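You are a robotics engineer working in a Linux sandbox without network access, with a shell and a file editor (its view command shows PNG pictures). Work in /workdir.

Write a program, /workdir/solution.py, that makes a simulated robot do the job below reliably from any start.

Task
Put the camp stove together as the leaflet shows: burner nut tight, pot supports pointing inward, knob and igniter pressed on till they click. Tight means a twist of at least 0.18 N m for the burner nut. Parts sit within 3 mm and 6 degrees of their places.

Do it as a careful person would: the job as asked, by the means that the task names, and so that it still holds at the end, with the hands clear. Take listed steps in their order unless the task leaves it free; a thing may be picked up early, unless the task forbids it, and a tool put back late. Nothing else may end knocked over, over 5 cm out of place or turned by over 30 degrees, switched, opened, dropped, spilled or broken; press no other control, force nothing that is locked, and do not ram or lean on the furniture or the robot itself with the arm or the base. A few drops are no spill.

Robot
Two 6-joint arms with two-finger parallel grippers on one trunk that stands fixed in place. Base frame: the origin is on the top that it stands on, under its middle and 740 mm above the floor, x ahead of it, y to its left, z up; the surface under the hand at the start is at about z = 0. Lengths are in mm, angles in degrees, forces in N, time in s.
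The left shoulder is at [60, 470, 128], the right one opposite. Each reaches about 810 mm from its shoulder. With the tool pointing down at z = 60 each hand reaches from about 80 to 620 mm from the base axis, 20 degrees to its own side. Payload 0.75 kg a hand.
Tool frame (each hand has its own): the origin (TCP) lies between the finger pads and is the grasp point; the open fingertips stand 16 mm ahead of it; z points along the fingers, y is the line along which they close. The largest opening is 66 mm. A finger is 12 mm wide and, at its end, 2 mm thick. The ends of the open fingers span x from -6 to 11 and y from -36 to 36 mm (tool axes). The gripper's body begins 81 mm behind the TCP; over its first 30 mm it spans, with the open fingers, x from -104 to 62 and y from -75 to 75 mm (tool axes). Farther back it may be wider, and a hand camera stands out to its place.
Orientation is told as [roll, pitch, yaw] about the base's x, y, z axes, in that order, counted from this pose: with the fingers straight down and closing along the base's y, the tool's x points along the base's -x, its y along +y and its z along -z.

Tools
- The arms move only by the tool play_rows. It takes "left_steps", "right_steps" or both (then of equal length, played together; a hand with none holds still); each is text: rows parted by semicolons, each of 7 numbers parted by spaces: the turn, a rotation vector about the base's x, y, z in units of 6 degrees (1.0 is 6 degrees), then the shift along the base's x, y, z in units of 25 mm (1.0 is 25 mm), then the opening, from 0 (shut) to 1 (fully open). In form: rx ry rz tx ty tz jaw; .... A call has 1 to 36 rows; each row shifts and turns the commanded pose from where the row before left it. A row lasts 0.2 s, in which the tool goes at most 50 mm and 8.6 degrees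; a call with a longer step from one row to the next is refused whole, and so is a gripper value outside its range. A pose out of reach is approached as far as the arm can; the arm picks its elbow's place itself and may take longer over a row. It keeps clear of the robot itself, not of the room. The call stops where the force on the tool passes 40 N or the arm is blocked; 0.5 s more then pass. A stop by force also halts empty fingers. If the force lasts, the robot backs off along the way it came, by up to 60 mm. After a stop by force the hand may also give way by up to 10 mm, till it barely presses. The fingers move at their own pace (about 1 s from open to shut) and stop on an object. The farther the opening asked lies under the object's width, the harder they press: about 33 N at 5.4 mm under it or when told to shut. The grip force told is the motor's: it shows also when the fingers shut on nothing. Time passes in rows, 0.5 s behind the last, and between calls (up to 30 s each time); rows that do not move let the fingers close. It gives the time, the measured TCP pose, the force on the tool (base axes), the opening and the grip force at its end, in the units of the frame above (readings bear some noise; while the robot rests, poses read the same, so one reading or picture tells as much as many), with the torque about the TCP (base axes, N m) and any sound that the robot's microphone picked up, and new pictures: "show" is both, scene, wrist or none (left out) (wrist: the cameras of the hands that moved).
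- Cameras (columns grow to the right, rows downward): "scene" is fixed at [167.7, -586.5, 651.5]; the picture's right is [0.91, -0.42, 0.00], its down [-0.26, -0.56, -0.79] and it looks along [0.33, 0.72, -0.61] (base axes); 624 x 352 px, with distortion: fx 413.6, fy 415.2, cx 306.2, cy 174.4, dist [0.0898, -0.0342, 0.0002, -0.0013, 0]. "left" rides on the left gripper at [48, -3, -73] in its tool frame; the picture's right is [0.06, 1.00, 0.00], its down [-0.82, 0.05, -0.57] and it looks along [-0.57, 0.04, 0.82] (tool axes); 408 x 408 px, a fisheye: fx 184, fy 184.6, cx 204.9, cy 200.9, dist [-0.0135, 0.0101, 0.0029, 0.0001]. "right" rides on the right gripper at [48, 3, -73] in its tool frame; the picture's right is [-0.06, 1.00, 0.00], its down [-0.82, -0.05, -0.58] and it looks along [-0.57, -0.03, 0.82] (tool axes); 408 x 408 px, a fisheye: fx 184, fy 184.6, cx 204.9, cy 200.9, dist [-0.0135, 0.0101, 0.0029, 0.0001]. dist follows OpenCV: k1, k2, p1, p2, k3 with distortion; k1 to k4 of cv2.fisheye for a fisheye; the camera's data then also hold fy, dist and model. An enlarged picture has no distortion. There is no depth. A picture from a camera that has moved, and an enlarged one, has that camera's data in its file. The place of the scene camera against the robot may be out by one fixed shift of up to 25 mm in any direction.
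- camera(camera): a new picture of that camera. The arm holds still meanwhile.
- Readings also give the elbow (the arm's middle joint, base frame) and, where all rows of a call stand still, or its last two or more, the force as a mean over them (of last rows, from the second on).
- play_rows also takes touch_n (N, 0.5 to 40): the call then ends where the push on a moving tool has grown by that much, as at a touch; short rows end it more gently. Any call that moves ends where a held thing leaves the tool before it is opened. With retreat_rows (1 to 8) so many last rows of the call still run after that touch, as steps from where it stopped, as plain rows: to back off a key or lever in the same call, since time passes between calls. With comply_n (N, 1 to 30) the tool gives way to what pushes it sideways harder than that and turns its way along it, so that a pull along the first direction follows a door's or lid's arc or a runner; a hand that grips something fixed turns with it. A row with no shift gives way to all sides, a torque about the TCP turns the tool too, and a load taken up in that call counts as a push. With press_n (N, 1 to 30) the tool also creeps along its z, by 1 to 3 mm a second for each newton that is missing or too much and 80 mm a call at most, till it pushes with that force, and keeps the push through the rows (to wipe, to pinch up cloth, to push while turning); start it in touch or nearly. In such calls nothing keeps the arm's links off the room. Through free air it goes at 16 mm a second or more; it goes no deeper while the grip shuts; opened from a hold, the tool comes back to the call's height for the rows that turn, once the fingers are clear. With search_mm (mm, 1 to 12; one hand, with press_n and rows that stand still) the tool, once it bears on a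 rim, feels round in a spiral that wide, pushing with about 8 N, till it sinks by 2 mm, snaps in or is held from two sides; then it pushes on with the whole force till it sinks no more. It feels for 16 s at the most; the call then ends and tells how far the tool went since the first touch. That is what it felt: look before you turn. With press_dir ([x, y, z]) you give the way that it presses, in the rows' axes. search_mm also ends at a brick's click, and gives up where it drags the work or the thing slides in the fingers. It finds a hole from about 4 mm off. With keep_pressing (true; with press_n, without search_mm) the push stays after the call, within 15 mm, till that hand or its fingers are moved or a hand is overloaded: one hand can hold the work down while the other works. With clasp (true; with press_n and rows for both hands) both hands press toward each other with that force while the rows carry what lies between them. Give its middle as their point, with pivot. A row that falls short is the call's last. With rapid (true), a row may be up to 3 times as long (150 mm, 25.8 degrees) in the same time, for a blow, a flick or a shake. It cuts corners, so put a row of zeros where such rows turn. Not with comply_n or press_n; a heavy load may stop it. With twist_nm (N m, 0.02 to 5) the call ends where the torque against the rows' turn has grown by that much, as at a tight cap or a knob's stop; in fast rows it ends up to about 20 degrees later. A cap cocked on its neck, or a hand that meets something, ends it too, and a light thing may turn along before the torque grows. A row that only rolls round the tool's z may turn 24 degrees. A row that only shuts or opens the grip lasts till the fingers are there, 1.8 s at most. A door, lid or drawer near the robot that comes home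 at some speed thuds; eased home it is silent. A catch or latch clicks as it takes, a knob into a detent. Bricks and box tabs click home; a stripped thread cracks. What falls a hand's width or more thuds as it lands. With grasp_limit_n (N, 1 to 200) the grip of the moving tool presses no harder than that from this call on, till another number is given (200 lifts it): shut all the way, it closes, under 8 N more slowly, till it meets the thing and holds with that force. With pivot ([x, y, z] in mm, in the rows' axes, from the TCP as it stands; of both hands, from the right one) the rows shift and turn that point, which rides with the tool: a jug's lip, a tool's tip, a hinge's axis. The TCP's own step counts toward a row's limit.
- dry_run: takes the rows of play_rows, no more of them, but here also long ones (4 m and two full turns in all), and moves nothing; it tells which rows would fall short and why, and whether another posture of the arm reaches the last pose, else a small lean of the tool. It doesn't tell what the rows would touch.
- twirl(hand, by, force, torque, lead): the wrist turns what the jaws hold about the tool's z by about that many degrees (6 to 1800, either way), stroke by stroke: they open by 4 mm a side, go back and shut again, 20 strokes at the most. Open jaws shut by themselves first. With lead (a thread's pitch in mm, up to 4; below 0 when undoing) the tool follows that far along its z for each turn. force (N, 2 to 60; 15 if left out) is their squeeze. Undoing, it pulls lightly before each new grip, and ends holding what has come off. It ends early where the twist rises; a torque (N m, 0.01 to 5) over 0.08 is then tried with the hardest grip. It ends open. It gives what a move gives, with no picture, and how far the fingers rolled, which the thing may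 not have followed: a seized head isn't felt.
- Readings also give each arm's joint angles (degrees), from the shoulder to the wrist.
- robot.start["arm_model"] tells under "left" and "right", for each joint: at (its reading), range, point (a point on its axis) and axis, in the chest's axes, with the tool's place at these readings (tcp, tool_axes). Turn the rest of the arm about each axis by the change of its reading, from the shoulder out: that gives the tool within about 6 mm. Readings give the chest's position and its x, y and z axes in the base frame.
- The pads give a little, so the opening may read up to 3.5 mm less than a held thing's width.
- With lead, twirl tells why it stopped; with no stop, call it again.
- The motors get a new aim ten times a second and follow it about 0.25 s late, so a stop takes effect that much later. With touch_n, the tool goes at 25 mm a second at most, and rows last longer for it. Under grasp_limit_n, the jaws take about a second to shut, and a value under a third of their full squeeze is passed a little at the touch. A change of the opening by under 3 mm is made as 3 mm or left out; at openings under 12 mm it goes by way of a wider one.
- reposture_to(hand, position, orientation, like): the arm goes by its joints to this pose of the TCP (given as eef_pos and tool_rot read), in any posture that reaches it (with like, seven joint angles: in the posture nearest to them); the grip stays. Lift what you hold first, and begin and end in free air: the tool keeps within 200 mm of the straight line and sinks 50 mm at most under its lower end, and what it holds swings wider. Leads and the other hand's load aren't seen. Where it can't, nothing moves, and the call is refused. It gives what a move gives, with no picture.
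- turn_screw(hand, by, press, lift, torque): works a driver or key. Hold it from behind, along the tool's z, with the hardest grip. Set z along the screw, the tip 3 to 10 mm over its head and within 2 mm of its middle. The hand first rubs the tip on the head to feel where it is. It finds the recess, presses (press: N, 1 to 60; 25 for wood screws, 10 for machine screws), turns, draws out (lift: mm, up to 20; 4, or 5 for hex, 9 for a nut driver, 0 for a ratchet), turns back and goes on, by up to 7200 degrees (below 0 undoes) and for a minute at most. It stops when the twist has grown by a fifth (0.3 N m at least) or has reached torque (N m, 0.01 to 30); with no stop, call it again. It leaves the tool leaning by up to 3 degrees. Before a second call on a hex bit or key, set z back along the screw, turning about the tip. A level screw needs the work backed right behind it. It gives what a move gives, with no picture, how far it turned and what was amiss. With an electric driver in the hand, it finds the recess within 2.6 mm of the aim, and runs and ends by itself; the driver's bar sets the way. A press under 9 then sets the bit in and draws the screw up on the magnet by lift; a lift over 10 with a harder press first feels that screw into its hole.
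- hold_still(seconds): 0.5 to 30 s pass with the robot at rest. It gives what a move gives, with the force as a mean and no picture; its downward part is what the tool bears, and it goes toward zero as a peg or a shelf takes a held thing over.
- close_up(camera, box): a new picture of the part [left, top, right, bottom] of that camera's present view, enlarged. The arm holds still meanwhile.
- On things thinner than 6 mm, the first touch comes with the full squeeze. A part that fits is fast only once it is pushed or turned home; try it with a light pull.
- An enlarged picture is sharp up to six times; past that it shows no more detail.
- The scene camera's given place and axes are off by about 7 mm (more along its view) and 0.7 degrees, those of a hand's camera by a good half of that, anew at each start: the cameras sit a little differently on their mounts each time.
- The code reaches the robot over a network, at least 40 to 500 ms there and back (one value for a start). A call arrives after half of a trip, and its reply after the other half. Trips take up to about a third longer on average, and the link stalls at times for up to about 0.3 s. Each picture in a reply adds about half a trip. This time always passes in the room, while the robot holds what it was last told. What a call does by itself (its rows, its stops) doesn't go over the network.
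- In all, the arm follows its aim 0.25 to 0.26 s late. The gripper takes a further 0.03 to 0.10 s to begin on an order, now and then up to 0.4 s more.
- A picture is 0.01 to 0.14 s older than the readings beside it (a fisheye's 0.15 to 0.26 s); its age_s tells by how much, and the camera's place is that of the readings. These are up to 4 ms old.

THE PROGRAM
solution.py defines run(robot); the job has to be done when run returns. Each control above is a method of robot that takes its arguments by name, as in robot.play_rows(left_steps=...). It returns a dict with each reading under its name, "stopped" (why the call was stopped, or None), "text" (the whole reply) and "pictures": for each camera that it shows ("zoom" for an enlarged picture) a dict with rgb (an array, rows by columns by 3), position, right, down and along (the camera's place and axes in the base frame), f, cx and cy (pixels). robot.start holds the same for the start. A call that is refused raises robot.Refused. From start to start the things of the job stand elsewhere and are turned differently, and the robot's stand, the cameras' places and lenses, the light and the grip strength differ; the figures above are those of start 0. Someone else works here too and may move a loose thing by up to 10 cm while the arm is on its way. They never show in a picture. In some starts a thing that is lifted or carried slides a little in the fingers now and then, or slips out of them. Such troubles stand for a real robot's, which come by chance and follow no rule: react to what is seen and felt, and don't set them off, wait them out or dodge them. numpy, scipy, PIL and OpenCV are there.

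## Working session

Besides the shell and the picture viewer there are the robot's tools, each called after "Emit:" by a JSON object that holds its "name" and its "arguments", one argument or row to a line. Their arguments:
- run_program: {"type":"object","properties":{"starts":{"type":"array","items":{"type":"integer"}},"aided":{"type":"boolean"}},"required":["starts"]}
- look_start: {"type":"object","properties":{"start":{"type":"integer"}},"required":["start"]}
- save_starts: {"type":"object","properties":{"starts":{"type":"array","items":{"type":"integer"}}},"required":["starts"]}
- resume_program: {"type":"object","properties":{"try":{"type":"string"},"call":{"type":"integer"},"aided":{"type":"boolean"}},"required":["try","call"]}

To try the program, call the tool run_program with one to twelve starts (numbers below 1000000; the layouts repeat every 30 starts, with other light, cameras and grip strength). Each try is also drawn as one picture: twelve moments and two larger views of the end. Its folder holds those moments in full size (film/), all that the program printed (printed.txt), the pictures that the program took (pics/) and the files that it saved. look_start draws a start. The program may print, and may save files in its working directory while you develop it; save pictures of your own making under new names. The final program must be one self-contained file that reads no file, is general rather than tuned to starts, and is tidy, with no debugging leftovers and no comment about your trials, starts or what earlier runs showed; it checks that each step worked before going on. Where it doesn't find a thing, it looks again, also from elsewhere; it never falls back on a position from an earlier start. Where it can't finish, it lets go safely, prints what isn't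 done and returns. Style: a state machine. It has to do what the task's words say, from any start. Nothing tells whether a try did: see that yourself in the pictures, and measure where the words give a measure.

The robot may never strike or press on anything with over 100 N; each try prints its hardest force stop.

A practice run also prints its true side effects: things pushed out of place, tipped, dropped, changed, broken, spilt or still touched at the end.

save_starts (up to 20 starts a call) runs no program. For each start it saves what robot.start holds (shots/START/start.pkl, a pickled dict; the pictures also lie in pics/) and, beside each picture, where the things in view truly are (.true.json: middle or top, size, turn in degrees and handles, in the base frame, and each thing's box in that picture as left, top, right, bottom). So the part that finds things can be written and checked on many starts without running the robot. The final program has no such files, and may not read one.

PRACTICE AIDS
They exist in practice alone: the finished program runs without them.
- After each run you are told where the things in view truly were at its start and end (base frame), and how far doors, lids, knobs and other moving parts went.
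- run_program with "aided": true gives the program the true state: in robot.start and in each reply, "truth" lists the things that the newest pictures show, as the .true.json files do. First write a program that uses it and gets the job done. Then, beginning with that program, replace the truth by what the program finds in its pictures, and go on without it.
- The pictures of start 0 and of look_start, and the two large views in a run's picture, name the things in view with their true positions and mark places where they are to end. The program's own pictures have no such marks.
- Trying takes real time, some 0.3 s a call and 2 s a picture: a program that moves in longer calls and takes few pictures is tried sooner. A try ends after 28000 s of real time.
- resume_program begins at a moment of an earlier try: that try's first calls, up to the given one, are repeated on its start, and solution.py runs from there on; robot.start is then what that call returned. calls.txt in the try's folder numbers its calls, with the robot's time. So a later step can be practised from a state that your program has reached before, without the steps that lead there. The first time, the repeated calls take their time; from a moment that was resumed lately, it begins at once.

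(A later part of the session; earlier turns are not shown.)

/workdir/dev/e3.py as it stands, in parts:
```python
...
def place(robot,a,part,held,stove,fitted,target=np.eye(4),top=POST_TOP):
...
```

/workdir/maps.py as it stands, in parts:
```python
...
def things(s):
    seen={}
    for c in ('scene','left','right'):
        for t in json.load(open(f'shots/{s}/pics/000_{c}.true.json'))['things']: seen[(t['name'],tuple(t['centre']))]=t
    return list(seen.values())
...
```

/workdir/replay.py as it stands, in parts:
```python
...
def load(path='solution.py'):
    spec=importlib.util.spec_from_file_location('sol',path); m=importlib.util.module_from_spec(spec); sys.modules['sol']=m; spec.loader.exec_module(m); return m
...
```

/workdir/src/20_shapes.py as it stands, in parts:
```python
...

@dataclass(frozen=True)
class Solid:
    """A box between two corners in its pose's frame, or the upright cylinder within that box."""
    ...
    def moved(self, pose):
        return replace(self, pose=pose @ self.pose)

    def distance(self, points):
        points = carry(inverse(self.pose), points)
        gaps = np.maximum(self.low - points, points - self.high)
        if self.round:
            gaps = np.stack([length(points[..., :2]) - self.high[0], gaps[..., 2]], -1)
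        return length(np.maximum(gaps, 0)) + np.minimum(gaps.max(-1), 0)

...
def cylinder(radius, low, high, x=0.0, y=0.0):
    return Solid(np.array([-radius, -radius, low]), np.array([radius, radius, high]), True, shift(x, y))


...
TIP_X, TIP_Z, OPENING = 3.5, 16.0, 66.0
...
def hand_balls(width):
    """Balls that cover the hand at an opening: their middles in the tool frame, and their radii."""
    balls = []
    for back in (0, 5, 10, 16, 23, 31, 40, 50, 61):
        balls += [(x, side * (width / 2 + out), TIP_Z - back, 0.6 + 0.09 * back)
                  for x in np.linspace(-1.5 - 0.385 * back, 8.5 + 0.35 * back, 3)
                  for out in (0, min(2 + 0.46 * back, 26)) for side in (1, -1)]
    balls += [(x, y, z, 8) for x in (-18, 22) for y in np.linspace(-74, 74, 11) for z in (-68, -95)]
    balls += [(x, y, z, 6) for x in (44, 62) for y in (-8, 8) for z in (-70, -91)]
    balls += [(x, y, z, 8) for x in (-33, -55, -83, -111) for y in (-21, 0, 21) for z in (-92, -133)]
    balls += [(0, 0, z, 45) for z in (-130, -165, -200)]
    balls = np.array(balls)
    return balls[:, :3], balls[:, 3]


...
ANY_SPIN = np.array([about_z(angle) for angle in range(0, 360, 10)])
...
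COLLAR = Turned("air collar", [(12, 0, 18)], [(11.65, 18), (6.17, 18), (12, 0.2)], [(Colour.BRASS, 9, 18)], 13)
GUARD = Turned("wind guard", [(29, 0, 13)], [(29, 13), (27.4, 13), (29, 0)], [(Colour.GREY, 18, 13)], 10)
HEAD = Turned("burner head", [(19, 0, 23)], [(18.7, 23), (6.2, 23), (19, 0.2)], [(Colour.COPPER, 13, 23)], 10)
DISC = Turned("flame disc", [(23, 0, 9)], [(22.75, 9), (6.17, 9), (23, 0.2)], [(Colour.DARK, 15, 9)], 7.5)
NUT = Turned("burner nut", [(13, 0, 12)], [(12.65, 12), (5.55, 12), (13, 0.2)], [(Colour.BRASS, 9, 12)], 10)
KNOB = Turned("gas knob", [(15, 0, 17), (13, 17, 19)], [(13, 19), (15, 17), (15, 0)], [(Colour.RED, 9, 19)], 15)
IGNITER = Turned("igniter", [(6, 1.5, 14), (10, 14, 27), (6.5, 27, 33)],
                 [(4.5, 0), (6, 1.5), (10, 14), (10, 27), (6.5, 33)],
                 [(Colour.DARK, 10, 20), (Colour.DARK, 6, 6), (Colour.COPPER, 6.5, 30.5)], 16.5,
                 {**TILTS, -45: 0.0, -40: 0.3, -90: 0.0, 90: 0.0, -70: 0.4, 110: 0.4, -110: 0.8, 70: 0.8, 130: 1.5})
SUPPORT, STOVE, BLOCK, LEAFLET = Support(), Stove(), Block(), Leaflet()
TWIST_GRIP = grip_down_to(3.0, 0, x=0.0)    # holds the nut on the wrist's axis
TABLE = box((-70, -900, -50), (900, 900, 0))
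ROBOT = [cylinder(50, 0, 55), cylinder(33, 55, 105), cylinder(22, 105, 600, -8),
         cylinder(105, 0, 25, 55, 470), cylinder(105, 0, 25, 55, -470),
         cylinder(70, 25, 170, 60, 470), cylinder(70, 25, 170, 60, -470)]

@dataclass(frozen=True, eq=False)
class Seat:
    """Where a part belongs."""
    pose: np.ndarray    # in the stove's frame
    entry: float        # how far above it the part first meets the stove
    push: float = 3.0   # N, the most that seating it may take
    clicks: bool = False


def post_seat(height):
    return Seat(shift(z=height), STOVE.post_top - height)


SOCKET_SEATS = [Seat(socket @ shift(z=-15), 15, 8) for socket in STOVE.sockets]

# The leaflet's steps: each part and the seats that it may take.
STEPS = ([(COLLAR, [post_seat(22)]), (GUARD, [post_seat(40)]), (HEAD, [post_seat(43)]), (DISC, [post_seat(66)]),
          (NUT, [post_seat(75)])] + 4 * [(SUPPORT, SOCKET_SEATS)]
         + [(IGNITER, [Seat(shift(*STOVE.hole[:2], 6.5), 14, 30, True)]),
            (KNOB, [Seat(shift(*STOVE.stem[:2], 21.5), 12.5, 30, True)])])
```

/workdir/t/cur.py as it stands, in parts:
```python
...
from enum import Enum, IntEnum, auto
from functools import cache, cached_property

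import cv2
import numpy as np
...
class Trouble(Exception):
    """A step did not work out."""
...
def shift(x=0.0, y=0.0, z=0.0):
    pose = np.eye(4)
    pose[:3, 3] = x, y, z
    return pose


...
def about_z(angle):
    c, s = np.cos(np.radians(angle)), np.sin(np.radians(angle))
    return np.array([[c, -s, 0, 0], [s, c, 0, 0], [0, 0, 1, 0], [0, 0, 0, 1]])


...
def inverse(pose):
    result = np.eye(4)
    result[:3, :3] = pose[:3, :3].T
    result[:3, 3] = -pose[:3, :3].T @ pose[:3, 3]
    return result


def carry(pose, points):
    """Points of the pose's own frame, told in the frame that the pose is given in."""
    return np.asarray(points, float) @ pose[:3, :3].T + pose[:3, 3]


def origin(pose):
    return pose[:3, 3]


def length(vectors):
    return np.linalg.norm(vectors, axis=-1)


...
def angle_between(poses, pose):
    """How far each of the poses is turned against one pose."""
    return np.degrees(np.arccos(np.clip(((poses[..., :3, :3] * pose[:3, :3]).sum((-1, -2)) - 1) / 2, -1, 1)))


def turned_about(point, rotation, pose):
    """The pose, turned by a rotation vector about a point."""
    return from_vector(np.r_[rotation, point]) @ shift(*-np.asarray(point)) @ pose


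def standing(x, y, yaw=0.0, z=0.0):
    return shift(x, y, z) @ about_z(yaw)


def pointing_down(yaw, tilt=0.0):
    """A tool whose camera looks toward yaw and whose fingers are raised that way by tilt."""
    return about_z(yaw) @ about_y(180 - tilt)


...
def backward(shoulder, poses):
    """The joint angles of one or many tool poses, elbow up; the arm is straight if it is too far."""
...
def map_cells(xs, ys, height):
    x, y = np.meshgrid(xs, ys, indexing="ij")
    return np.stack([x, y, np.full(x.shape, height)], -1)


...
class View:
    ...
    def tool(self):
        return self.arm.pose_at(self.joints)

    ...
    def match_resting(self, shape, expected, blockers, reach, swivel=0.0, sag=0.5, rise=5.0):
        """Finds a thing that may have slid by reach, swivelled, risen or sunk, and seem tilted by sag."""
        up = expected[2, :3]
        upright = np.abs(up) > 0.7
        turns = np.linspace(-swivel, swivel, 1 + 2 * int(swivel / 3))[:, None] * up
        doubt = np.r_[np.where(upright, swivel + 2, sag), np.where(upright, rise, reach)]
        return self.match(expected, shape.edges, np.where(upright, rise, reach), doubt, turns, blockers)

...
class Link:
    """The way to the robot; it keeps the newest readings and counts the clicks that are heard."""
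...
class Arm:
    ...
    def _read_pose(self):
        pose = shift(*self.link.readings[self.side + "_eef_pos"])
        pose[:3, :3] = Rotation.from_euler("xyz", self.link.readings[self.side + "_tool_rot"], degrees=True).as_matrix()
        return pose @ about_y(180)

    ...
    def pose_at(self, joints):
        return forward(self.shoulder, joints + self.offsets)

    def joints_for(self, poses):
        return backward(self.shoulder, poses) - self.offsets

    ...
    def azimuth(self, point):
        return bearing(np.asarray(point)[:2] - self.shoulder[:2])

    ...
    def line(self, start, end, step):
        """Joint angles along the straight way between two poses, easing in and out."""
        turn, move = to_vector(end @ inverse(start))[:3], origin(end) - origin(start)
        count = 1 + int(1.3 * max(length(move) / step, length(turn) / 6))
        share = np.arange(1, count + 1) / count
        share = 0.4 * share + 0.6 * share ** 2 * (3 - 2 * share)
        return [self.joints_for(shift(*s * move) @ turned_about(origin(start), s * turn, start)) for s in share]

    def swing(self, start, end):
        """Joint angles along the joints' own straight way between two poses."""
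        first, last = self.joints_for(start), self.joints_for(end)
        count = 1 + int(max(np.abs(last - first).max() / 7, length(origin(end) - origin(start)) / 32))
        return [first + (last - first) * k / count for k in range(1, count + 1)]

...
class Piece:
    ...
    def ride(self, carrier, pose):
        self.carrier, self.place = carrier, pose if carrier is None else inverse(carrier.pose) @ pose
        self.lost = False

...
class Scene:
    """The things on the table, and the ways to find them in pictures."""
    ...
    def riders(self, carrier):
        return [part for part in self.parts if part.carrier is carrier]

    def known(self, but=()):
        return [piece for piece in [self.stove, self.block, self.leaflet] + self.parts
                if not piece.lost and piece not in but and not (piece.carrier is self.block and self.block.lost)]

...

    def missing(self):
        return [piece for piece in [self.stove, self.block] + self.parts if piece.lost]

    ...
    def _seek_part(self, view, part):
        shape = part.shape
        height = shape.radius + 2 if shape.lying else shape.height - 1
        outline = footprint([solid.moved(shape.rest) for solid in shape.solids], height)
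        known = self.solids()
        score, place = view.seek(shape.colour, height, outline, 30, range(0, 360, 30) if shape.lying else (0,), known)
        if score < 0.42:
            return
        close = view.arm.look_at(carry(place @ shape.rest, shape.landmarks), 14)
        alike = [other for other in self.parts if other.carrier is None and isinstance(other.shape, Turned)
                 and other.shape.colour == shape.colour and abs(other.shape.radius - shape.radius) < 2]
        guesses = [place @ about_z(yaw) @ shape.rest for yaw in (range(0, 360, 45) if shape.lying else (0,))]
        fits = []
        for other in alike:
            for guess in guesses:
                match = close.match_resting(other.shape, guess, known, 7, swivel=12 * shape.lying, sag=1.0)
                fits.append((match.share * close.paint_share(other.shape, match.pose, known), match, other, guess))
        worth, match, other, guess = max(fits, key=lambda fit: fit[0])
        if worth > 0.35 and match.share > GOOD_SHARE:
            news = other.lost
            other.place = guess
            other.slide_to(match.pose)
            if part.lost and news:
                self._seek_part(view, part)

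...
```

View /workdir/t/m.png

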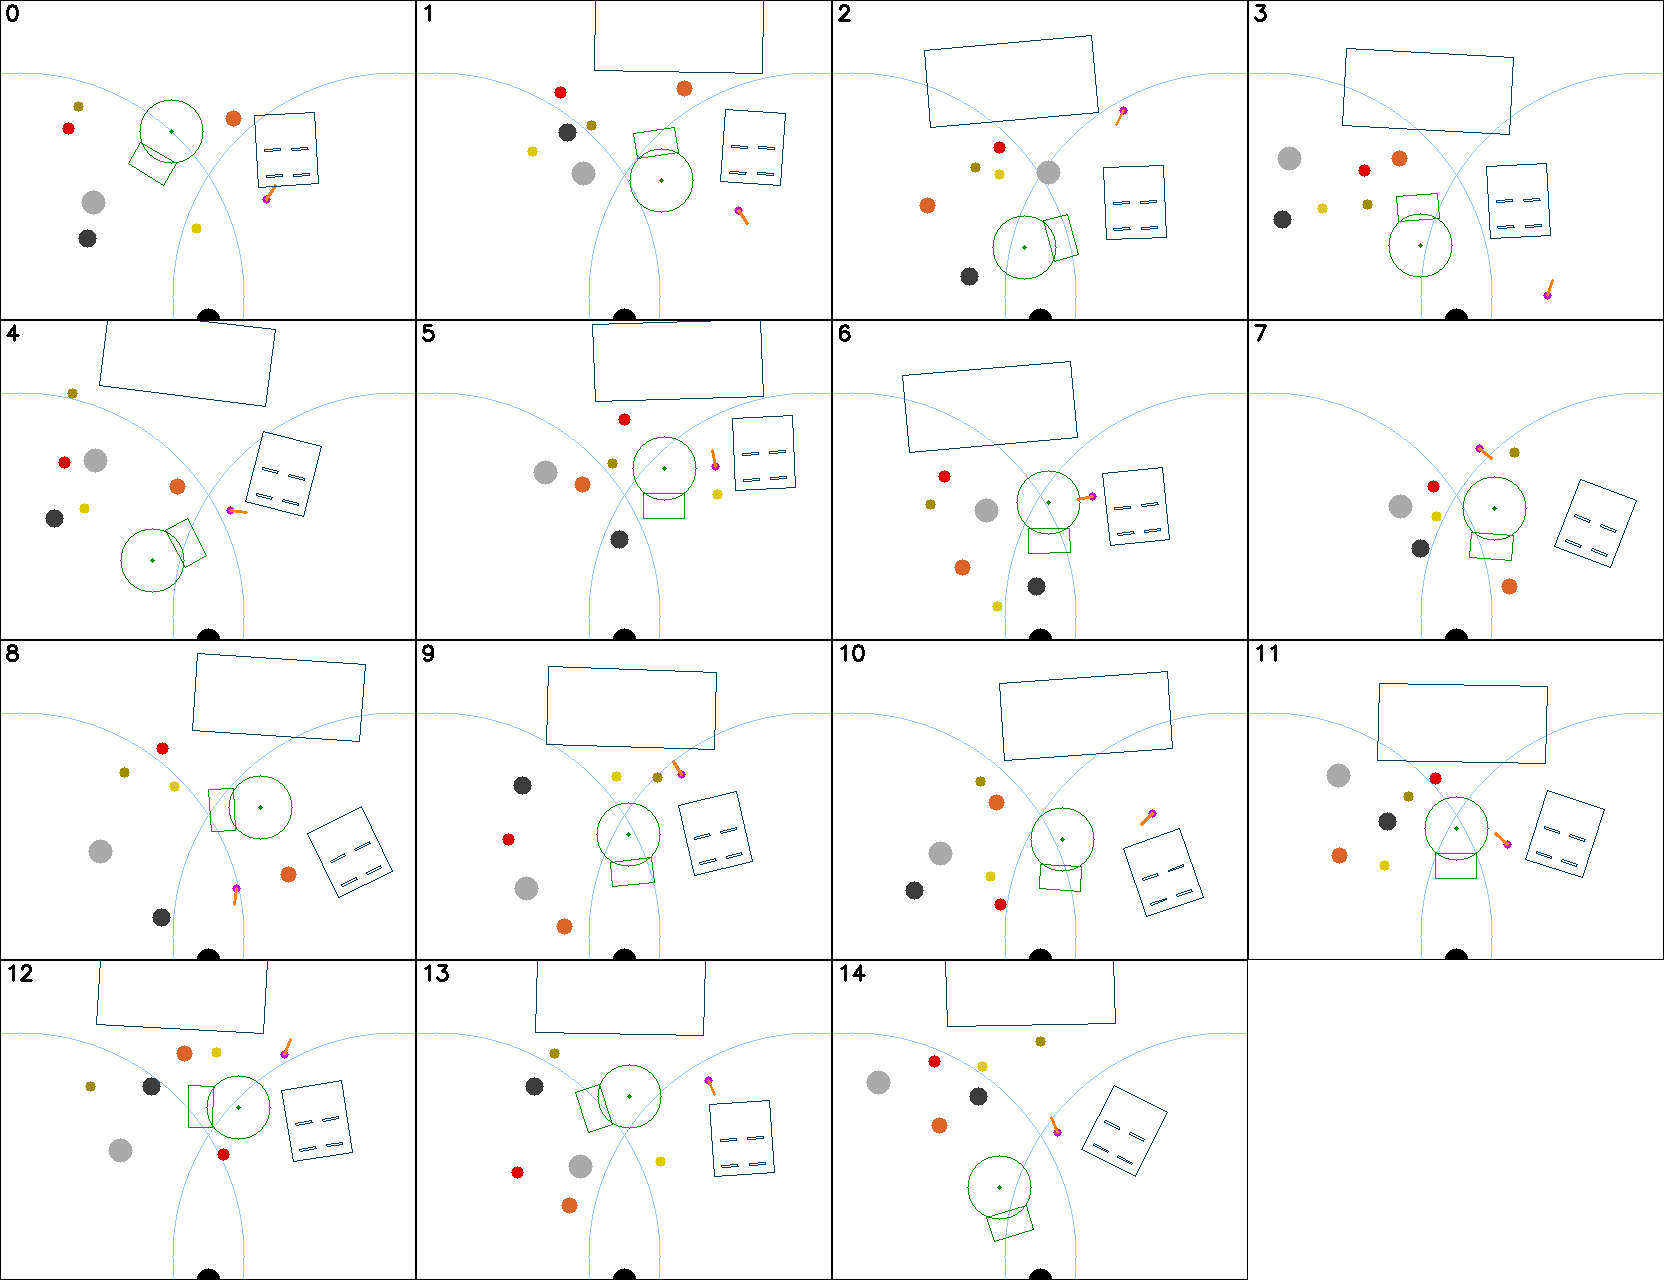

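View /workdir/start0/pics/000_scene.png

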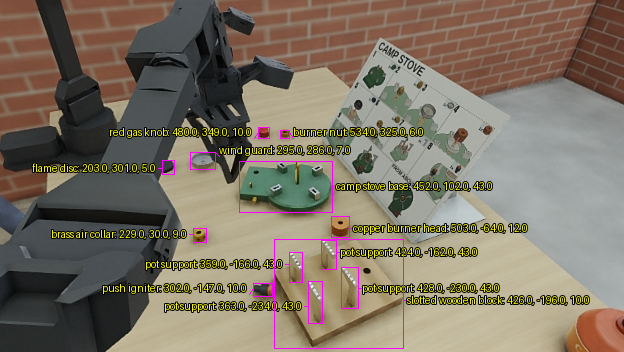

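```bash
cd /workdir && python3 - <<'EOF'
import re
def sub(path, old, new, count=1):
    s=open(path).read(); assert old in s, (path, old); open(path,'w').write(s.replace(old,new,count))
sub('src/10_geometry.py','from functools import cache, cached_property\n','from functools import cache, cached_property\nfrom itertools import pairwise\n')
sub('src/20_shapes.py','''    balls += [(x, y, z, 8) for x in (-18, 22) for y in np.linspace(-74, 74, 11) for z in (-68, -95)]''','''    balls += [(x, y, z, 8) for x, z in ((-18, -68), (2, -68), (22, -68), (-18, -95), (22, -95))
              for y in np.linspace(-74, 74, 11)]''')
sub('src/20_shapes.py','''for x in (-33, -55, -83, -111) for y''','''for x in np.linspace(-33, -111, 6) for y''')
sub('src/20_shapes.py','''@dataclass(frozen=True)
class Grip:''','''def opening_for(shape):
    return min(OPENING, shape.width + 17)


@dataclass(frozen=True, eq=False)
class Grip:''')
s=open('src/20_shapes.py').read()
i=s.index('@dataclass(frozen=True, eq=False)\nclass Seat')
s=s[:i]+'''@dataclass(frozen=True, eq=False)
class Seat:
    """Where a part belongs."""
    pose: np.ndarray    # in the stove's frame
    entry: float        # how far above it the part first meets the stove
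    perch: float = 0.0  # how far above it the part rests till it is screwed or clicked home


def post_seat(height, perch=0.0):
    return Seat(shift(z=height), STOVE.post_top - height, perch)


SOCKET_SEATS = [Seat(socket @ shift(z=-15), 15) for socket in STOVE.sockets]

# The leaflet's steps: each part and the seats that it may take.
STEPS = ([(COLLAR, [post_seat(22)]), (GUARD, [post_seat(40)]), (HEAD, [post_seat(43)]), (DISC, [post_seat(66)]),
          (NUT, [post_seat(75, 6.4)])] + 4 * [(SUPPORT, SOCKET_SEATS)]
         + [(IGNITER, [Seat(shift(*STOVE.hole[:2], 6.5), 14, 1.5)]),
            (KNOB, [Seat(shift(*STOVE.stem[:2], 21), 13, 1.0)])])


'''
open('src/20_shapes.py','w').write(s)
EOF
python3 --version
cat > src/60_planner.py <<'EOF'
# ---------------------------------------------------------------- planning

TRAVEL_HEIGHT = 120.0   # hands and their loads pass over all but the leaflet at this height
WIND = 150.0            # the wrist turns the nut from minus this angle to this angle
DETOUR = 4.0            # what it costs to put a part down elsewhere first
DRAGGING = 2.5          # what it costs to drag the stove
HOPELESS = 25.0         # what a step counts that no hand can do


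@dataclass(frozen=True)
class Stance:
    """How a hand stands at a thing."""
    arm: Arm
    grip: Grip
    spin: np.ndarray        # of the grip about the thing's axis
    tool: np.ndarray
    cost: float
    in_way: Piece = None    # a loose part that has to go first


@dataclass(frozen=True)
class Move:
    """A piece is taken in one stance and brought to another: to a seat, or to a place on the table."""
    piece: Piece
    take: Stance
    put: Stance
    seat: Seat = None

    @property
    def cost(self):
        return self.take.grip.cost + self.take.cost + self.put.cost


def cheapest(options):
    return min(filter(None, options), key=lambda option: option.cost, default=None)


def effort(arm, tools, rise):
    """What it costs an arm to stand at each of these poses and to rise from there; infinite if it cannot."""
    raised = shift(z=rise) @ tools
    joints, slack = arm.joints_for(tools), np.minimum(arm.slack(tools), arm.slack(raised))
    steady = np.abs(arm.joints_for(raised) - joints).max(-1) < 45
    cost = (np.clip(1 - slack / 12, 0, 1) + (joints[..., 3] / 90) ** 2 + 0.4 * (joints[..., 5] / 170) ** 2
            + 8 * np.abs(tools[..., 2, 1]))
    return np.where((slack > 0) & steady, cost, np.inf)


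def room(tools, width, solids):
    """The room between the solids and the hand at each pose; 1 is ample, and at 0 they touch."""
    points, radii = hand_balls(width)
    places = points @ tools[:, :3, :3].transpose(0, 2, 1) + tools[:, None, :3, 3]
    gaps = np.min([solid.distance(places) for solid in solids], axis=0) - radii
    return (gaps / np.minimum(2 + 0.6 * (TIP_Z - points[:, 2]), 14)).min(-1)


def pinch(rooms):
    return np.where(rooms > 0.3, 3 * np.clip(1 - rooms, 0, 1) ** 2, np.inf)


def rise_at(piece, seat=None):
    """How far the hand must be able to go straight up from a piece."""
    return max(piece.shape.bite, seat.entry if seat else 0) + 12


class Planner:
    """Chooses hands, grips, places and ways."""

    def __init__(self, scene, arms):
        self.scene, self.arms = scene, arms
        self.failures = []      # the stances in which something went wrong

    # Stances

    def _crowding(self, piece, tools):
        """What the hand's surroundings cost at each pose, and the loose part that is in its way there."""
        width, middle = opening_for(piece.shape), origin(tools[0])
        others = [other for other in self.scene.known(but=[piece]) if not isinstance(other.carrier, Arm)]
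        fixed = ROBOT + [solid for other in others if not other.loose for solid in other.solids]
        costs = pinch(room(tools, width, [TABLE] + [solid for solid in fixed if solid.distance(middle) < 260]))
        in_way = np.full(len(tools), None)
        for other in others:
            if other.loose and length(origin(other.pose) - middle) < 220:
                extra = pinch(room(tools, width, other.solids))
                in_way[np.isinf(extra)] = other
                costs += np.minimum(extra, DETOUR + 2)
        return costs, in_way

    def _shunning(self, arm, tools):
        return sum((0.7 * (failure.arm is arm) * (length(tools[:, :3, 3] - origin(failure.tool)) < 30)
                    * np.clip(1 - angle_between(tools, failure.tool) / 50, 0, 1) for failure in self.failures), 0.0)

    def stance(self, arm, piece, grip, pose, seat=None):
        """The arm's best stance with this grip on a piece at this pose, or None."""
        tools = pose @ piece.shape.spins @ inverse(grip.held)
        costs = effort(arm, tools, rise_at(piece, seat)) + self._shunning(arm, tools)
        usable = np.flatnonzero(costs < 8)
        if not len(usable):
            return None
        crowding, in_way = self._crowding(piece, tools[usable])
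        costs = costs[usable] + crowding
        best = costs.argmin()
        if np.isinf(costs[best]):
            return None
        return Stance(arm, grip, piece.shape.spins[usable[best]], tools[usable[best]], costs[best], in_way[best])

    def stances(self, piece, pose, seat=None, steepest=180):
        """The best stance of each free arm with each grip that is tilted by no more than steepest."""
        stances = [self.stance(arm, piece, grip, pose, seat) for arm in self.arms for grip in piece.shape.grips
                   if abs(grip.tilt) <= steepest and not self.scene.riders(arm)]
        return list(filter(None, stances))

    def twister(self, arm, nut):
        """The stance in which the arm turns the nut, with the wrist wound back, or None."""
        tools = nut.pose @ ANY_SPIN @ inverse(TWIST_GRIP.held)
        crowding, _ = self._crowding(nut, tools)
        cost = effort(arm, tools, rise_at(nut)).min() + crowding.max()
        if np.isinf(cost):
            return None
        best = np.abs(arm.joints_for(tools)[:, 5] + WIND).argmin()
        return Stance(arm, TWIST_GRIP, ANY_SPIN[best], tools[best], cost + self._shunning(arm, tools)[best])

    def finisher(self, part):
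        """The stance from which a part on its seat is best screwed or pressed home, or None."""
        if part.shape is NUT:
            return cheapest(self.twister(arm, part) for arm in self.arms)
        return cheapest(replace(stance, cost=stance.cost + stance.grip.cost + abs(stance.grip.tilt) / 20)
                        for stance in self.stances(part, part.pose, steepest=30))

    # Moves

    def _takes(self, part):
        """The stances in which a part can be taken; for a held part, the one that it is in."""
        if isinstance(part.carrier, Arm):
            tilt = np.degrees(np.arccos(-part.place[2, 2]))
            return [Stance(part.carrier, Grip(part.place, tilt, 0.0), np.eye(4), part.carrier.pose, 0.0)]
        return self.stances(part, part.pose)

    def _moves(self, piece, takes, pose, seat=None):
        for take in takes:
            put = self.stance(take.arm, piece, take.grip, pose, seat)
            if put:
                yield Move(piece, take, put, seat)

    def delivery(self, parts):
        """The best move that brings one of these like parts to a free seat, or None."""
        moves = []
        for part in parts:
            takes = [take for take in self._takes(part) if abs(take.grip.tilt) < 52]
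            for seat in self.scene.free_seats(part):
                moves += self._moves(part, takes, self.scene.stove.pose @ seat.pose, seat)
        return cheapest(moves)

    def _spots(self, part, keep_clear):
        """Free places on the table, each with what its narrowness and distance cost."""
        cells = map_cells(np.arange(130, 470, 20), np.arange(-380, 390, 20), 8.0).reshape(-1, 3)
        solids = self.scene.solids(but=[part]) + keep_clear
        gaps = np.min([solid.distance(cells) for solid in solids], axis=0) - part.shape.radius
        farthest = np.max([length(cells - arm.shoulder) for arm in self.arms], axis=0)
        costs = np.clip(70 - gaps, 0, None) / 25 + np.clip(farthest - 540, 0, None) / 100
        spots = []
        for index in np.argsort(costs):
            if gaps[index] > 25 and len(spots) < 24 and all(length(cells[index] - other) > 45 for other, _ in spots):
                spots.append((cells[index], costs[index]))
        return spots

    def relay(self, part, keep_clear=()):
        """The best move that puts a part down at a free place from which it can go to its seat, or None."""
        takes = sorted((take for take in self._takes(part) if not take.in_way), key=lambda take: take.cost)
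        seat = part.seats[0]
        puts = self.stances(replace(part, carrier=None), self.scene.stove.pose @ seat.pose, seat, steepest=45)
        best, least = None, np.inf
        for cell, cost in self._spots(part, list(keep_clear)):
            for yaw in range(0, 360, 30) if part.shape.lying else (0,):
                pose = standing(*cell[:2], yaw) @ part.shape.rest
                onward = cheapest(self._moves(part, puts, pose))
                total = cost + (onward.cost if onward else HOPELESS)
                if total < least:
                    move = cheapest(move for move in self._moves(part, takes, pose) if not move.put.in_way)
                    if move and total + move.cost < least:
                        best, least = move, total + move.cost
        return best

    # The stove's place

    def _burden(self, part, seat, places):
        """What a step would cost by reach alone, with the stove at each of these places."""
        def put(arm, grip):
            tools = (places @ seat.pose)[:, None] @ part.shape.spins[::2] @ inverse(grip.held)
            return effort(arm, tools, rise_at(part, seat)).min(1)

        puts = {(arm, grip): grip.cost + put(arm, grip)
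                for arm in self.arms for grip in part.shape.grips if abs(grip.tilt) <= 45}
        anyhow = np.min(list(puts.values()), axis=0)
        ways = [anyhow + (HOPELESS if part.shape is SUPPORT else DETOUR)]
        if part.lost or part.seat or isinstance(part.carrier, Arm):
            ways.append(anyhow)
        else:
            ways += [take.cost + puts[take.arm, take.grip] for take in self.stances(part, part.pose, steepest=45)]
        cost = np.min(ways, axis=0)
        if seat.perch:
            finishing = [TWIST_GRIP] if part.shape is NUT else [grip for grip in part.shape.grips if 0 <= grip.tilt <= 20]
            cost += np.min([grip.cost + put(arm, grip) for arm in self.arms for grip in finishing], axis=0)
        return np.minimum(cost, HOPELESS + length(places[:, :2, 3] - (250, 0)) / 50)

    def _burdens(self, places):
        """What the remaining steps would cost. Those from the nut on count less while it is not yet due."""
        remaining = [part for part in self.scene.parts if not (part.seat and part.firm)]
        sockets = iter(self.scene.free_seats(self.scene.parts[self.scene.parts.index(self.scene.nut) + 1]))
        costs = [self._burden(part, part.seat or (next(sockets) if part.shape is SUPPORT else part.seats[0]), places)
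                 for part in remaining]
        early = remaining.index(self.scene.nut) if self.scene.nut in remaining else 0
        late = np.sum(costs[early:], axis=0)
        if early:
            late = np.minimum(late, late.min() + DRAGGING + 2.5)
        return late + np.sum(costs[:early], axis=0)

    def _in_path(self, place):
        """The pieces that the stove would meet on its straight way to a place."""
        start = self.scene.stove.pose
        way = np.linspace(0, 1, 16)[:, None, None] * (origin(place) - origin(start))
        points = carry(start, STOVE.landmarks * (1, 1, 0.3)) + way

        def met(solids):
            gaps = np.min([solid.distance(points) for solid in solids], axis=(0, 2))
            return gaps.min() < min(18, gaps[0] - 2)

        others = [other for other in self.scene.known(but=[self.scene.stove]) if other.carrier is None]
        return [other for other in others if met(other.solids)] + [None] * bool(met(ROBOT))

    def drag(self):
        """The move that drags the stove to a better place, or clears its way there; None if it is best left."""
        stove, nut = self.scene.stove, self.scene.nut
        shifts = map_cells(np.arange(150, 430, 15), np.arange(-190, 120, 15), 0.0).reshape(-1, 3) - origin(stove.pose)
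        shifts = np.vstack([np.zeros(3), shifts[length(shifts) > 25]])
        places = np.array([shift(*way) @ stove.pose for way in shifts])
        costs = self._burdens(places) + length(shifts) / 150
        best, least = None, costs[0] - DRAGGING
        handle = nut if nut.carrier is stove else stove
        takes = [take for take in self.stances(handle, handle.pose) if not take.in_way] if costs.min() < least else []
        for index in np.argsort(costs):
            if costs[index] >= least:
                break
            met = self._in_path(places[index])
            cost = costs[index] + DETOUR * len(met)
            if cost >= least or not all(other and other.loose for other in met):
                continue
            move = cheapest(self._dragged(handle, take, shifts[index]) for take in takes)
            if move and cost + move.cost / 2 < least:
                best, least = (move, met, shifts[index]), cost + move.cost / 2
        if best is None:
            return None
        move, met, way = best
        swept = [solid.moved(shift(*share * way)) for solid in stove.solids[:2] for share in np.linspace(0, 1, 6)]
        return self.relay(met[0], swept) if met else move

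    @staticmethod
    def _dragged(handle, take, way):
        """The move in which the hand keeps its orientation all along this way, or None."""
        tools = np.array([shift(*share * way) @ take.tool for share in np.linspace(0, 1, 5)])
        cost = effort(take.arm, tools, rise_at(handle)).max()
        if np.isfinite(cost) and np.abs(np.diff(take.arm.joints_for(tools), axis=0)).max() < 45:
            return Move(handle, take, replace(take, tool=tools[-1], cost=cost))
        return None

    def next_move(self, parts):
        """What to do next so that one of these like parts gets to its seat."""
        move = self.delivery(parts)
        if parts[0].shape is not SUPPORT and (move is None or move.cost > 2 * DETOUR):
            move = self.relay(parts[0]) or move
        if move is None:
            raise Trouble(f"no hand can bring the {parts[0].shape.name} to its seat")
        for stance in (move.take, move.put):
            if stance.in_way:
                return self.clearing(stance)
        return move

    def clearing(self, stance):
        """The move that takes away the loose part that is in a stance's way."""
        move = self.relay(stance.in_way, [cylinder(110, 0, 50, *origin(stance.tool)[:2])])
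        if move is None:
            raise Trouble(f"the {stance.in_way.shape.name} is in the way")
        return move

    # Ways

    def _lowest(self, arm, tools):
        """The height of the lowest point of the hand and its load at each pose."""
        points = [hand_balls(OPENING)[0]] + [carry(part.place, part.shape.landmarks) for part in self.scene.riders(arm)]
        return (tools[..., 2, :3] @ np.vstack(points).T).min(-1) + tools[..., 2, 3]

    def ascent(self, arm, pose):
        """From a pose to the height for travel: straight up while the arm reaches, then leaning outward."""
        ups = [shift(z=z) @ pose for z in np.linspace(max(0, TRAVEL_HEIGHT - self._lowest(arm, pose)), 0, 12)]
        axis = about_z(arm.azimuth(origin(pose)))[:3, 1]
        leaning = [turned_about(origin(ups[0]), -angle * axis, ups[0]) for angle in range(0, 60, 4)]

        def reached(other):
            return arm.slack(other) > 0 and np.abs(arm.joints_for(other) - arm.joints_for(pose)).max() < 100

        straight = next(filter(reached, ups), pose)
        return [pose, straight, next(filter(reached, leaning), straight)]

    def route(self, arm, goal):
        """Joint angles that take the hand up, across and down to a pose."""
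        def lines(poses):
            return [joints for a, b in pairwise(poses) if not np.allclose(a, b, atol=0.01) for joints in arm.line(a, b, 22)]

        def tucked(pose):
            return standing(*arm.shoulder[:2], arm.azimuth(origin(pose))) @ shift(300, 0, 250) @ pointing_down(0)

        up, down = self.ascent(arm, arm.pose), self.ascent(arm, goal)[::-1]
        start, end = up[-1], down[0]
        tall = ROBOT + ([] if self.scene.leaflet.lost else self.scene.leaflet.solids)
        ways = []
        for stops in ([], [tucked(start)], [tucked(end)], [tucked(start), tucked(end)]):
            across = [joints for a, b in pairwise([start] + stops + [end]) for joints in arm.swing(a, b)]
            tools = np.array([start] + [arm.pose_at(joints) for joints in across])
            ease = np.minimum(room(tools, OPENING, tall), (self._lowest(arm, tools) - TRAVEL_HEIGHT + 28) / 14)
            ways.append((min(ease.min() / max(min(1.0, 0.8 * ease[0], 0.8 * ease[-1]), 0.1), 1.0), across))
        return lines(up) + max(ways, key=lambda way: way[0])[1] + lines(down)


EOF
python3 - <<'EOF'
s=open('/workdir/src/50_scene.py').read()
s=s.replace('''    def missing(self):''','''    def free_seats(self, part):
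        taken = [other.seat for other in self.parts]
        return [seat for seat in part.seats if seat not in taken]

    def missing(self):''')
s=s.replace("match = close.match_resting(other.shape, guess, known, 7, swivel","match = close.match_resting(other.shape, guess, known, 12, swivel")
open('/workdir/src/50_scene.py','w').write(s)
EOF
cat > psim.py <<'EOF'
# offline planner simulation on the known layouts (truth), optionally jittered
import sys,time,pickle,glob,numpy as np
from replay import load
from maps import things
np.set_printoptions(precision=1,suppress=True,linewidth=170)
open('t/cur.py','w').write(''.join(open(f).read() for f in sorted(glob.glob('src/*.py')))); S=load('t/cur.py')
N={'brass air collar':S.COLLAR,'wind guard':S.GUARD,'copper burner head':S.HEAD,'flame disc':S.DISC,'burner nut':S.NUT,'red gas knob':S.KNOB,'push igniter':S.IGNITER}
class R:
    def __init__(s,start): s.start=start
class FA(S.Arm):
    q=None
    @property
    def joints(s): return s.q if s.q is not None else S.backward(s.shoulder,s._read_pose())
def world(n):
    link=S.Link(R(pickle.load(open(f'shots/{n}/start.pkl','rb')))); arms=[FA(link,s) for s in ('left','right')]; sc=S.Scene()
    for t in things(n):
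        P=S.standing(*t['centre'][:2],t['yaw']); nm=t['name']
        if nm=='camp stove base': sc.stove.ride(None,P@S.shift(0,23,0))
        elif nm=='leaflet': sc.leaflet.ride(None,P@S.shift(0,-96,0)@S.about_z(90))
        elif nm=='slotted wooden block': sc.block.ride(None,P@S.shift(0,-32.5,0))
        elif nm in N:
            p=next(p for p in sc.parts if p.shape is N[nm]); p.ride(None,P@S.about_z(-90*p.shape.lying)@p.shape.rest)
    return arms,sc
def randomise(sc,rng):
    while True:
        sc.stove.ride(None,S.standing(rng.uniform(180,480),rng.uniform(-140,140),rng.uniform(0,360)))
        sc.block.ride(None,S.standing(rng.uniform(190,460),rng.uniform(-350,-130),rng.uniform(-117,-57)))
        sc.leaflet.ride(None,S.standing(rng.uniform(475,680),rng.uniform(-150,150),rng.uniform(-8,8)))
        pts=S.carry(sc.stove.pose,S.STOVE.landmarks*(1,1,.3)); b=S.carry(sc.block.pose,[(x,y,3) for x in (-75,0,75) for y in (-57,30,122)])
        if min(s.distance(pts).min() for s in sc.block.solids+sc.leaflet.solids+S.ROBOT)>30 and min(s.distance(b).min() for s in sc.leaflet.solids+S.ROBOT+sc.stove.solids)>30: break
    ps=[p for p in sc.parts if p.shape is not S.SUPPORT]
    for p in ps: p.lost=True
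    for p in ps:
        while True:
            x=rng.uniform(55,600); y=rng.uniform(-300,0) if p.shape.lying else rng.uniform(-230,0) if rng.random()<.15 else rng.uniform(0,430)
            if min(np.hypot(x-60,y-470),np.hypot(x-60,y+470))<690 and min(s.distance(np.array([x,y,3.])) for s in sc.solids())>p.shape.radius+25: break
        p.ride(None,S.standing(x,y,rng.uniform(0,360))@p.shape.rest)
def show(st): return '%s t%d q4 %d q6 %d c%.1f'%(st.arm.side[0],st.grip.tilt,*st.arm.joints_for(st.tool)[[3,5]],st.cost)
def simulate(arms,sc,verbose=True):
    pl=S.Planner(sc,arms); log=[]; t0=time.time(); extra=0; worst=0
    for it in range(24):
        part=next((p for p in sc.parts if not p.firm),None)
        if part is None: break
        try:
            m=pl.drag()
            if m is None and part.seat:
                st=pl.finisher(part)
                if st is None: raise S.Trouble('no finisher '+part.shape.name)
                if st.in_way: m=pl.clearing(st)
                else: log.append('   finish %s %s'%(part.shape.name,show(st))); part.firm=True; continue
            drag=m is not None and (m.piece is sc.stove or m.piece.seat)
            m=m or pl.next_move([p for p in sc.parts if p.shape is part.shape and not p.seat])
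        except S.Trouble as e: log.append('TROUBLE %s'%e); extra=99; break
        goal=m.put.tool@m.take.grip.held
        if drag:
            d=S.origin(m.put.tool)-S.origin(m.take.tool); sc.stove.ride(None,S.shift(*d)@sc.stove.pose); extra+=1; what='DRAG %s to %s by %s'%(d[:2],S.origin(sc.stove.pose)[:2],m.piece.shape.name)
        elif m.seat: m.piece.ride(sc.stove,sc.stove.pose@m.seat.pose); m.piece.seat=m.seat; m.piece.firm=not m.seat.perch; what=m.piece.shape.name
        else: m.piece.ride(None,goal@S.inverse(m.put.spin)); extra+=1; what='RELAY %s to %s'%(m.piece.shape.name,S.origin(goal)[:2])
        worst=max(worst,m.cost); log.append('   %-40s %s -> %s = %.1f'%(what,show(m.take),show(m.put),m.cost))
    else: log.append('LOOP'); extra=98
    if verbose or extra>50: print('\n'.join(l for l in log if verbose>1 or l.strip()[0].isupper() or 'ign' in l or float(l.split('= ')[-1] if '= ' in l else 0)>3))
    return extra,round(worst,1),round(time.time()-t0)
if __name__=='__main__':
    if sys.argv[1]=='r':
        for seed in range(int(sys.argv[2]),int(sys.argv[3])):
            arms,sc=world(0); randomise(sc,np.random.default_rng(seed)); p=S.origin(sc.stove.pose)[:2].copy(); print('seed',seed,p,simulate(arms,sc,int(sys.argv[4]) if len(sys.argv)>4 else 0),flush=True)
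    else:
        for n in sys.argv[2:]:
            arms,sc=world(int(n)); print('layout',n,S.origin(sc.stove.pose)[:2]); print('  ',simulate(arms,sc,int(sys.argv[1])),flush=True)
EOF
python3 psim.py 2 0 6
```

```text
Python 3.13.15
layout 0 [471.7  90.2]Traceback (most recent call last):
  File "/workdir/psim.py", line 69, in <module>
    arms,sc=world(int(n)); print('layout',n,S.origin(sc.stove.pose)[:2]); print('  ',simulate(arms,sc,int(sys.argv[1])),flush=True)
                                                                                     ~~~~~~~~^^^^^^^^^^^^^^^^^^^^^^^^^^
  File "/workdir/psim.py", line 47, in simulate
    st=pl.finisher(part)
  File "/workdir/t/cur.py", line 1241, in finisher
    return cheapest(self.twister(arm, part) for arm in self.arms)
  File "/workdir/t/cur.py", line 1151, in cheapest
    return min(filter(None, options), key=lambda option: option.cost, default=None)
  File "/workdir/t/cur.py", line 1241, in <genexpr>
    return cheapest(self.twister(arm, part) for arm in self.arms)
                    ~~~~~~~~~~~~^^^^^^^^^^^
  File "/workdir/t/cur.py", line 1236, in twister
    return Stance(arm, TWIST_GRIP, ANY_SPIN[best], tools[best], cost + self._shunning(arm, tools)[best])
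                                                                       ~~~~~~~~~~~~~~~~~~~~~~~~~~^^^^^^
TypeError: 'float' object is not subscriptable
```

```bash
cd /workdir && python3 - <<'EOF'
s=open('/workdir/src/60_planner.py').read()
old=s[s.index('    def _shunning'):s.index('    def stance(')]
new='''    def _shunning(self, arm, tools):
        """What each pose costs for being like one in which something went wrong."""
        costs = np.zeros(len(tools))
        for failure in self.failures:
            if failure.arm is arm:
                near = length(tools[:, :3, 3] - origin(failure.tool)) < 30
                costs += 0.7 * near * np.clip(1 - angle_between(tools, failure.tool) / 50, 0, 1)
        return costs

'''
open('/workdir/src/60_planner.py','w').write(s.replace(old,new))
EOF
python3 psim.py 2 0 6; python3 psim.py 1 1 2 3 4 5 7 8 9 10 11 12 13 14
```

```text
layout 0 [471.7  90.2]
   air collar                               l t10 q4 0 q6 2 c0.0 -> l t10 q4 0 q6 -1 c0.1 = 0.2
   DRAG [-186.7 -115.2] to [285. -25.] by stove base l t10 q4 0 q6 -1 c0.0 -> l t10 q4 4 q6 -27 c0.0 = 0.2
   wind guard                               l t0 q4 0 q6 -4 c0.0 -> l t0 q4 0 q6 -4 c0.0 = 0.0
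   burner head                              r t10 q4 0 q6 -3 c0.0 -> r t10 q4 0 q6 4 c0.0 = 0.2
   flame disc                               l t0 q4 0 q6 0 c0.9 -> l t0 q4 0 q6 -4 c0.0 = 0.9
   burner nut                               l t0 q4 0 q6 0 c0.3 -> l t0 q4 0 q6 -4 c0.3 = 0.5
   finish burner nut r t0 q4 0 q6 -145 c0.0
   pot support                              r t0 q4 0 q6 -55 c0.0 -> r t0 q4 0 q6 -45 c0.0 = 0.1
   pot support                              r t0 q4 0 q6 -60 c0.1 -> r t0 q4 0 q6 54 c0.0 = 0.1
   pot support                              r t0 q4 0 q6 127 c0.2 -> r t0 q4 0 q6 -135 c0.3 = 0.5
   pot support                              r t0 q4 0 q6 133 c0.2 -> r t0 q4 0 q6 143 c0.3 = 0.5
   RELAY igniter to [115.7 -91.8]           r t90 q4 1 q6 83 c2.6 -> r t90 q4 0 q6 108 c0.2 = 2.8
   igniter                                  r t-45 q4 54 q6 -131 c0.9 -> r t-45 q4 -44 q6 -69 c0.7 = 1.6
   finish igniter l t0 q4 0 q6 -28 c0.0
   gas knob                                 l t0 q4 0 q6 -1 c0.0 -> l t0 q4 0 q6 -34 c0.0 = 0.0
   finish gas knob l t0 q4 0 q6 -34 c0.0
   (2, np.float64(2.8), 37)
layout 6 [343.  -21.6]
   air collar                               r t10 q4 0 q6 0 c0.0 -> r t10 q4 0 q6 -3 c0.1 = 0.2
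   wind guard                               l t10 q4 0 q6 2 c0.0 -> l t10 q4 0 q6 -1 c0.0 = 0.2
   burner head                              l t10 q4 0 q6 4 c0.0 -> l t10 q4 0 q6 -1 c0.0 = 0.2
   flame disc                               r t0 q4 0 q6 3 c0.9 -> r t0 q4 0 q6 -3 c0.0 = 0.9
   burner nut                               l t10 q4 0 q6 -4 c0.3 -> l t10 q4 0 q6 -1 c0.3 = 0.7
   finish burner nut r t0 q4 0 q6 -153 c0.0
   pot support                              r t0 q4 0 q6 -55 c0.0 -> r t0 q4 0 q6 13 c0.0 = 0.0
   pot support                              r t0 q4 0 q6 -61 c0.1 -> r t0 q4 0 q6 -84 c0.1 = 0.2
   pot support                              r t0 q4 0 q6 128 c0.2 -> r t0 q4 0 q6 107 c0.2 = 0.4
   pot support                              r t-15 q4 15 q6 119 c0.2 -> r t-15 q4 -3 q6 -167 c1.0 = 3.3
   RELAY igniter to [121.8  34.3]           r t-90 q4 0 q6 125 c0.2 -> r t-90 q4 0 q6 -38 c0.0 = 0.3
   igniter                                  r t-45 q4 72 q6 -110 c1.1 -> r t-45 q4 -37 q6 -56 c0.6 = 1.7
   finish igniter r t0 q4 0 q6 58 c0.1
   gas knob                                 l t0 q4 0 q6 4 c0.0 -> l t0 q4 0 q6 -61 c0.1 = 0.1
   finish gas knob r t0 q4 0 q6 55 c0.0
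   (1, np.float64(3.3), 37)
layout 1 [348.2 -93.2]
   DRAG [-168.2   68.2] to [180. -25.] by stove base r t0 q4 0 q6 4 c0.0 -> r t0 q4 0 q6 26 c0.0 = 0.0
   RELAY igniter to [381.8  14.3]           r t-90 q4 0 q6 5 c0.0 -> r t-90 q4 0 q6 -65 c0.4 = 0.4
   igniter                                  r t-45 q4 49 q6 -102 c0.7 -> r t-45 q4 34 q6 50 c0.6 = 1.3
   finish igniter l t0 q4 0 q6 -53 c0.0
   (2, np.float64(1.3), 35)
layout 2 [181.   39.2]
   igniter                                  r t-45 q4 -57 q6 106 c0.8 -> r t-45 q4 -67 q6 -60 c1.0 = 1.8
   finish igniter l t0 q4 0 q6 17 c0.0
   (0, np.float64(2.8), 15)
layout 3 [186.1  88.4]
   DRAG [ -6.1 -83.4] to [180.   5.] by stove base l t0 q4 0 q6 4 c0.0 -> l t0 q4 0 q6 0 c0.0 = 0.0
   igniter                                  r t-45 q4 48 q6 -146 c0.8 -> r t-45 q4 39 q6 58 c0.6 = 1.5
   finish igniter l t0 q4 0 q6 -48 c0.0
   (1, np.float64(1.5), 15)
layout 4 [198.2 138.3]
   DRAG [-18.2 -88.3] to [180.  50.] by stove base l t0 q4 0 q6 4 c0.3 -> l t0 q4 0 q6 -2 c0.0 = 2.3
   pot support                              r t15 q4 9 q6 -36 c0.0 -> r t15 q4 -1 q6 4 c0.0 = 4.5
   RELAY igniter to [361.8  14.3]           r t-90 q4 0 q6 -24 c0.2 -> r t-90 q4 0 q6 -63 c0.1 = 0.2
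   igniter                                  r t-45 q4 51 q6 -104 c0.7 -> r t-45 q4 67 q6 63 c1.0 = 1.7
   finish igniter l t0 q4 0 q6 7 c0.0
   (2, np.float64(4.5), 31)
layout 5 [ 430. -100.]
   DRAG [-220.  -15.] to [ 210. -115.] by stove base r t0 q4 0 q6 4 c0.0 -> r t0 q4 0 q6 26 c0.0 = 0.0
   RELAY igniter to [153.5  40. ]           r t90 q4 0 q6 20 c0.0 -> r t90 q4 0 q6 76 c0.1 = 0.1
   igniter                                  r t-45 q4 39 q6 -120 c0.7 -> r t-45 q4 -64 q6 -55 c1.0 = 1.7
   finish igniter r t0 q4 0 q6 72 c0.1
   (2, np.float64(1.7), 26)
layout 7 [328.9 -95.6]
   RELAY igniter to [153.5  40. ]           r t90 q4 0 q6 171 c1.4 -> r t90 q4 0 q6 76 c0.1 = 1.4
   igniter                                  r t-45 q4 39 q6 -120 c0.7 -> r t-45 q4 -30 q6 -41 c0.5 = 1.2
   finish igniter l t0 q4 0 q6 -58 c0.1
   (1, np.float64(1.4), 33)
layout 8 [ 380.2 -131. ]
   DRAG [-95.2 106. ] to [285. -25.] by stove base r t0 q4 0 q6 3 c0.0 -> r t0 q4 0 q6 20 c0.0 = 0.0
   RELAY igniter to [121.8  25.7]           l t-90 q4 0 q6 -67 c0.4 -> l t-90 q4 0 q6 39 c0.0 = 0.4
   igniter                                  l t-45 q4 -77 q6 121 c1.2 -> l t-45 q4 -35 q6 -49 c0.6 = 1.8
   finish igniter l t0 q4 0 q6 19 c0.0
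   (2, np.float64(1.8), 27)
layout 9 [313.9 -10.6]
   pot support                              r t-15 q4 16 q6 114 c0.2 -> r t-15 q4 -2 q6 -169 c1.2 = 3.4
   RELAY igniter to [113.5 100. ]           r t110 q4 -4 q6 10 c0.0 -> r t110 q4 -20 q6 92 c0.2 = 0.6
   igniter                                  l t-45 q4 -37 q6 138 c0.7 -> l t-45 q4 36 q6 52 c0.6 = 1.3
   finish igniter r t0 q4 0 q6 56 c0.1
   (1, np.float64(3.4), 31)
layout 10 [301.  -56.2]
   RELAY igniter to [ 144.3 -168.2]         r t90 q4 0 q6 -102 c0.1 -> r t90 q4 0 q6 -71 c0.1 = 0.2
   igniter                                  r t-45 q4 -33 q6 146 c0.7 -> r t-45 q4 -33 q6 -47 c0.5 = 1.2
   finish igniter l t0 q4 0 q6 -60 c0.1
   (1, np.float64(2.8), 33)
layout 11 [330.   0.]
   DRAG [-90. -25.] to [240. -25.] by stove base r t0 q4 0 q6 0 c0.0 -> r t0 q4 0 q6 7 c0.0 = 0.0
   RELAY igniter to [115.7 111.8]           r t110 q4 -6 q6 14 c1.3 -> r t110 q4 -18 q6 64 c0.1 = 1.8
   igniter                                  l t-45 q4 -53 q6 133 c0.9 -> l t-45 q4 88 q6 68 c2.4 = 3.2
   finish igniter l t0 q4 0 q6 -70 c0.1
   (2, np.float64(3.2), 30)
layout 12 [431.6 -77. ]
   pot support                              r t15 q4 16 q6 -74 c0.1 -> r t15 q4 0 q6 2 c0.1 = 4.8
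   RELAY igniter to [173.5  40. ]           r t110 q4 -18 q6 64 c0.1 -> r t110 q4 -21 q6 90 c0.2 = 0.7
   igniter                                  l t-45 q4 -36 q6 132 c0.7 -> l t-45 q4 -45 q6 -82 c0.7 = 1.4
   finish igniter l t10 q4 0 q6 3 c0.8
   (1, np.float64(4.8), 22)
layout 13 [458.1 -14.9]
   DRAG [-98.1 -55.1] to [360. -70.] by stove base r t20 q4 0 q6 1 c0.0 -> r t20 q4 -2 q6 7 c0.0 = 0.4
   RELAY igniter to [115.7  68.2]           r t-90 q4 0 q6 5 c0.0 -> r t-90 q4 0 q6 -67 c0.1 = 0.1
   igniter                                  l t-45 q4 -25 q6 146 c0.6 -> l t-45 q4 -41 q6 -62 c0.7 = 1.3
   finish igniter l t0 q4 0 q6 6 c0.0
   (2, np.float64(1.6), 26)
layout 14 [232.  101.7]
   DRAG [-22.  -96.7] to [210.   5.] by stove base l t0 q4 0 q6 -1 c0.0 -> l t0 q4 0 q6 -9 c0.0 = 0.0
   RELAY igniter to [378.2 -14.3]           r t90 q4 0 q6 32 c0.0 -> r t90 q4 0 q6 -62 c0.1 = 0.1
   RELAY igniter to [378.2 -14.3]           l t-90 q4 0 q6 3 c0.0 -> l t-90 q4 0 q6 3 c0.0 = 0.0
   RELAY igniter to [378.2 -14.3]           l t-90 q4 0 q6 3 c0.0 -> l t-90 q4 0 q6 3 c0.0 = 0.0
   RELAY igniter to [378.2 -14.3]           l t-90 q4 0 q6 3 c0.0 -> l t-90 q4 0 q6 3 c0.0 = 0.0
   RELAY igniter to [378.2 -14.3]           l t-90 q4 0 q6 3 c0.0 -> l t-90 q4 0 q6 3 c0.0 = 0.0
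   RELAY igniter to [378.2 -14.3]           l t-90 q4 0 q6 3 c0.0 -> l t-90 q4 0 q6 3 c0.0 = 0.0
   RELAY igniter to [378.2 -14.3]           l t-90 q4 0 q6 3 c0.0 -> l t-90 q4 0 q6 3 c0.0 = 0.0
   RELAY igniter to [378.2 -14.3]           l t-90 q4 0 q6 3 c0.0 -> l t-90 q4 0 q6 3 c0.0 = 0.0
   RELAY igniter to [378.2 -14.3]           l t-90 q4 0 q6 3 c0.0 -> l t-90 q4 0 q6 3 c0.0 = 0.0
   RELAY igniter to [378.2 -14.3]           l t-90 q4 0 q6 3 c0.0 -> l t-90 q4 0 q6 3 c0.0 = 0.0
   RELAY igniter to [378.2 -14.3]           l t-90 q4 0 q6 3 c0.0 -> l t-90 q4 0 q6 3 c0.0 = 0.0
   RELAY igniter to [378.2 -14.3]           l t-90 q4 0 q6 3 c0.0 -> l t-90 q4 0 q6 3 c0.0 = 0.0
   RELAY igniter to [378.2 -14.3]           l t-90 q4 0 q6 3 c0.0 -> l t-90 q4 0 q6 3 c0.0 = 0.0
LOOP
   (98, np.float64(2.9), 85)
```

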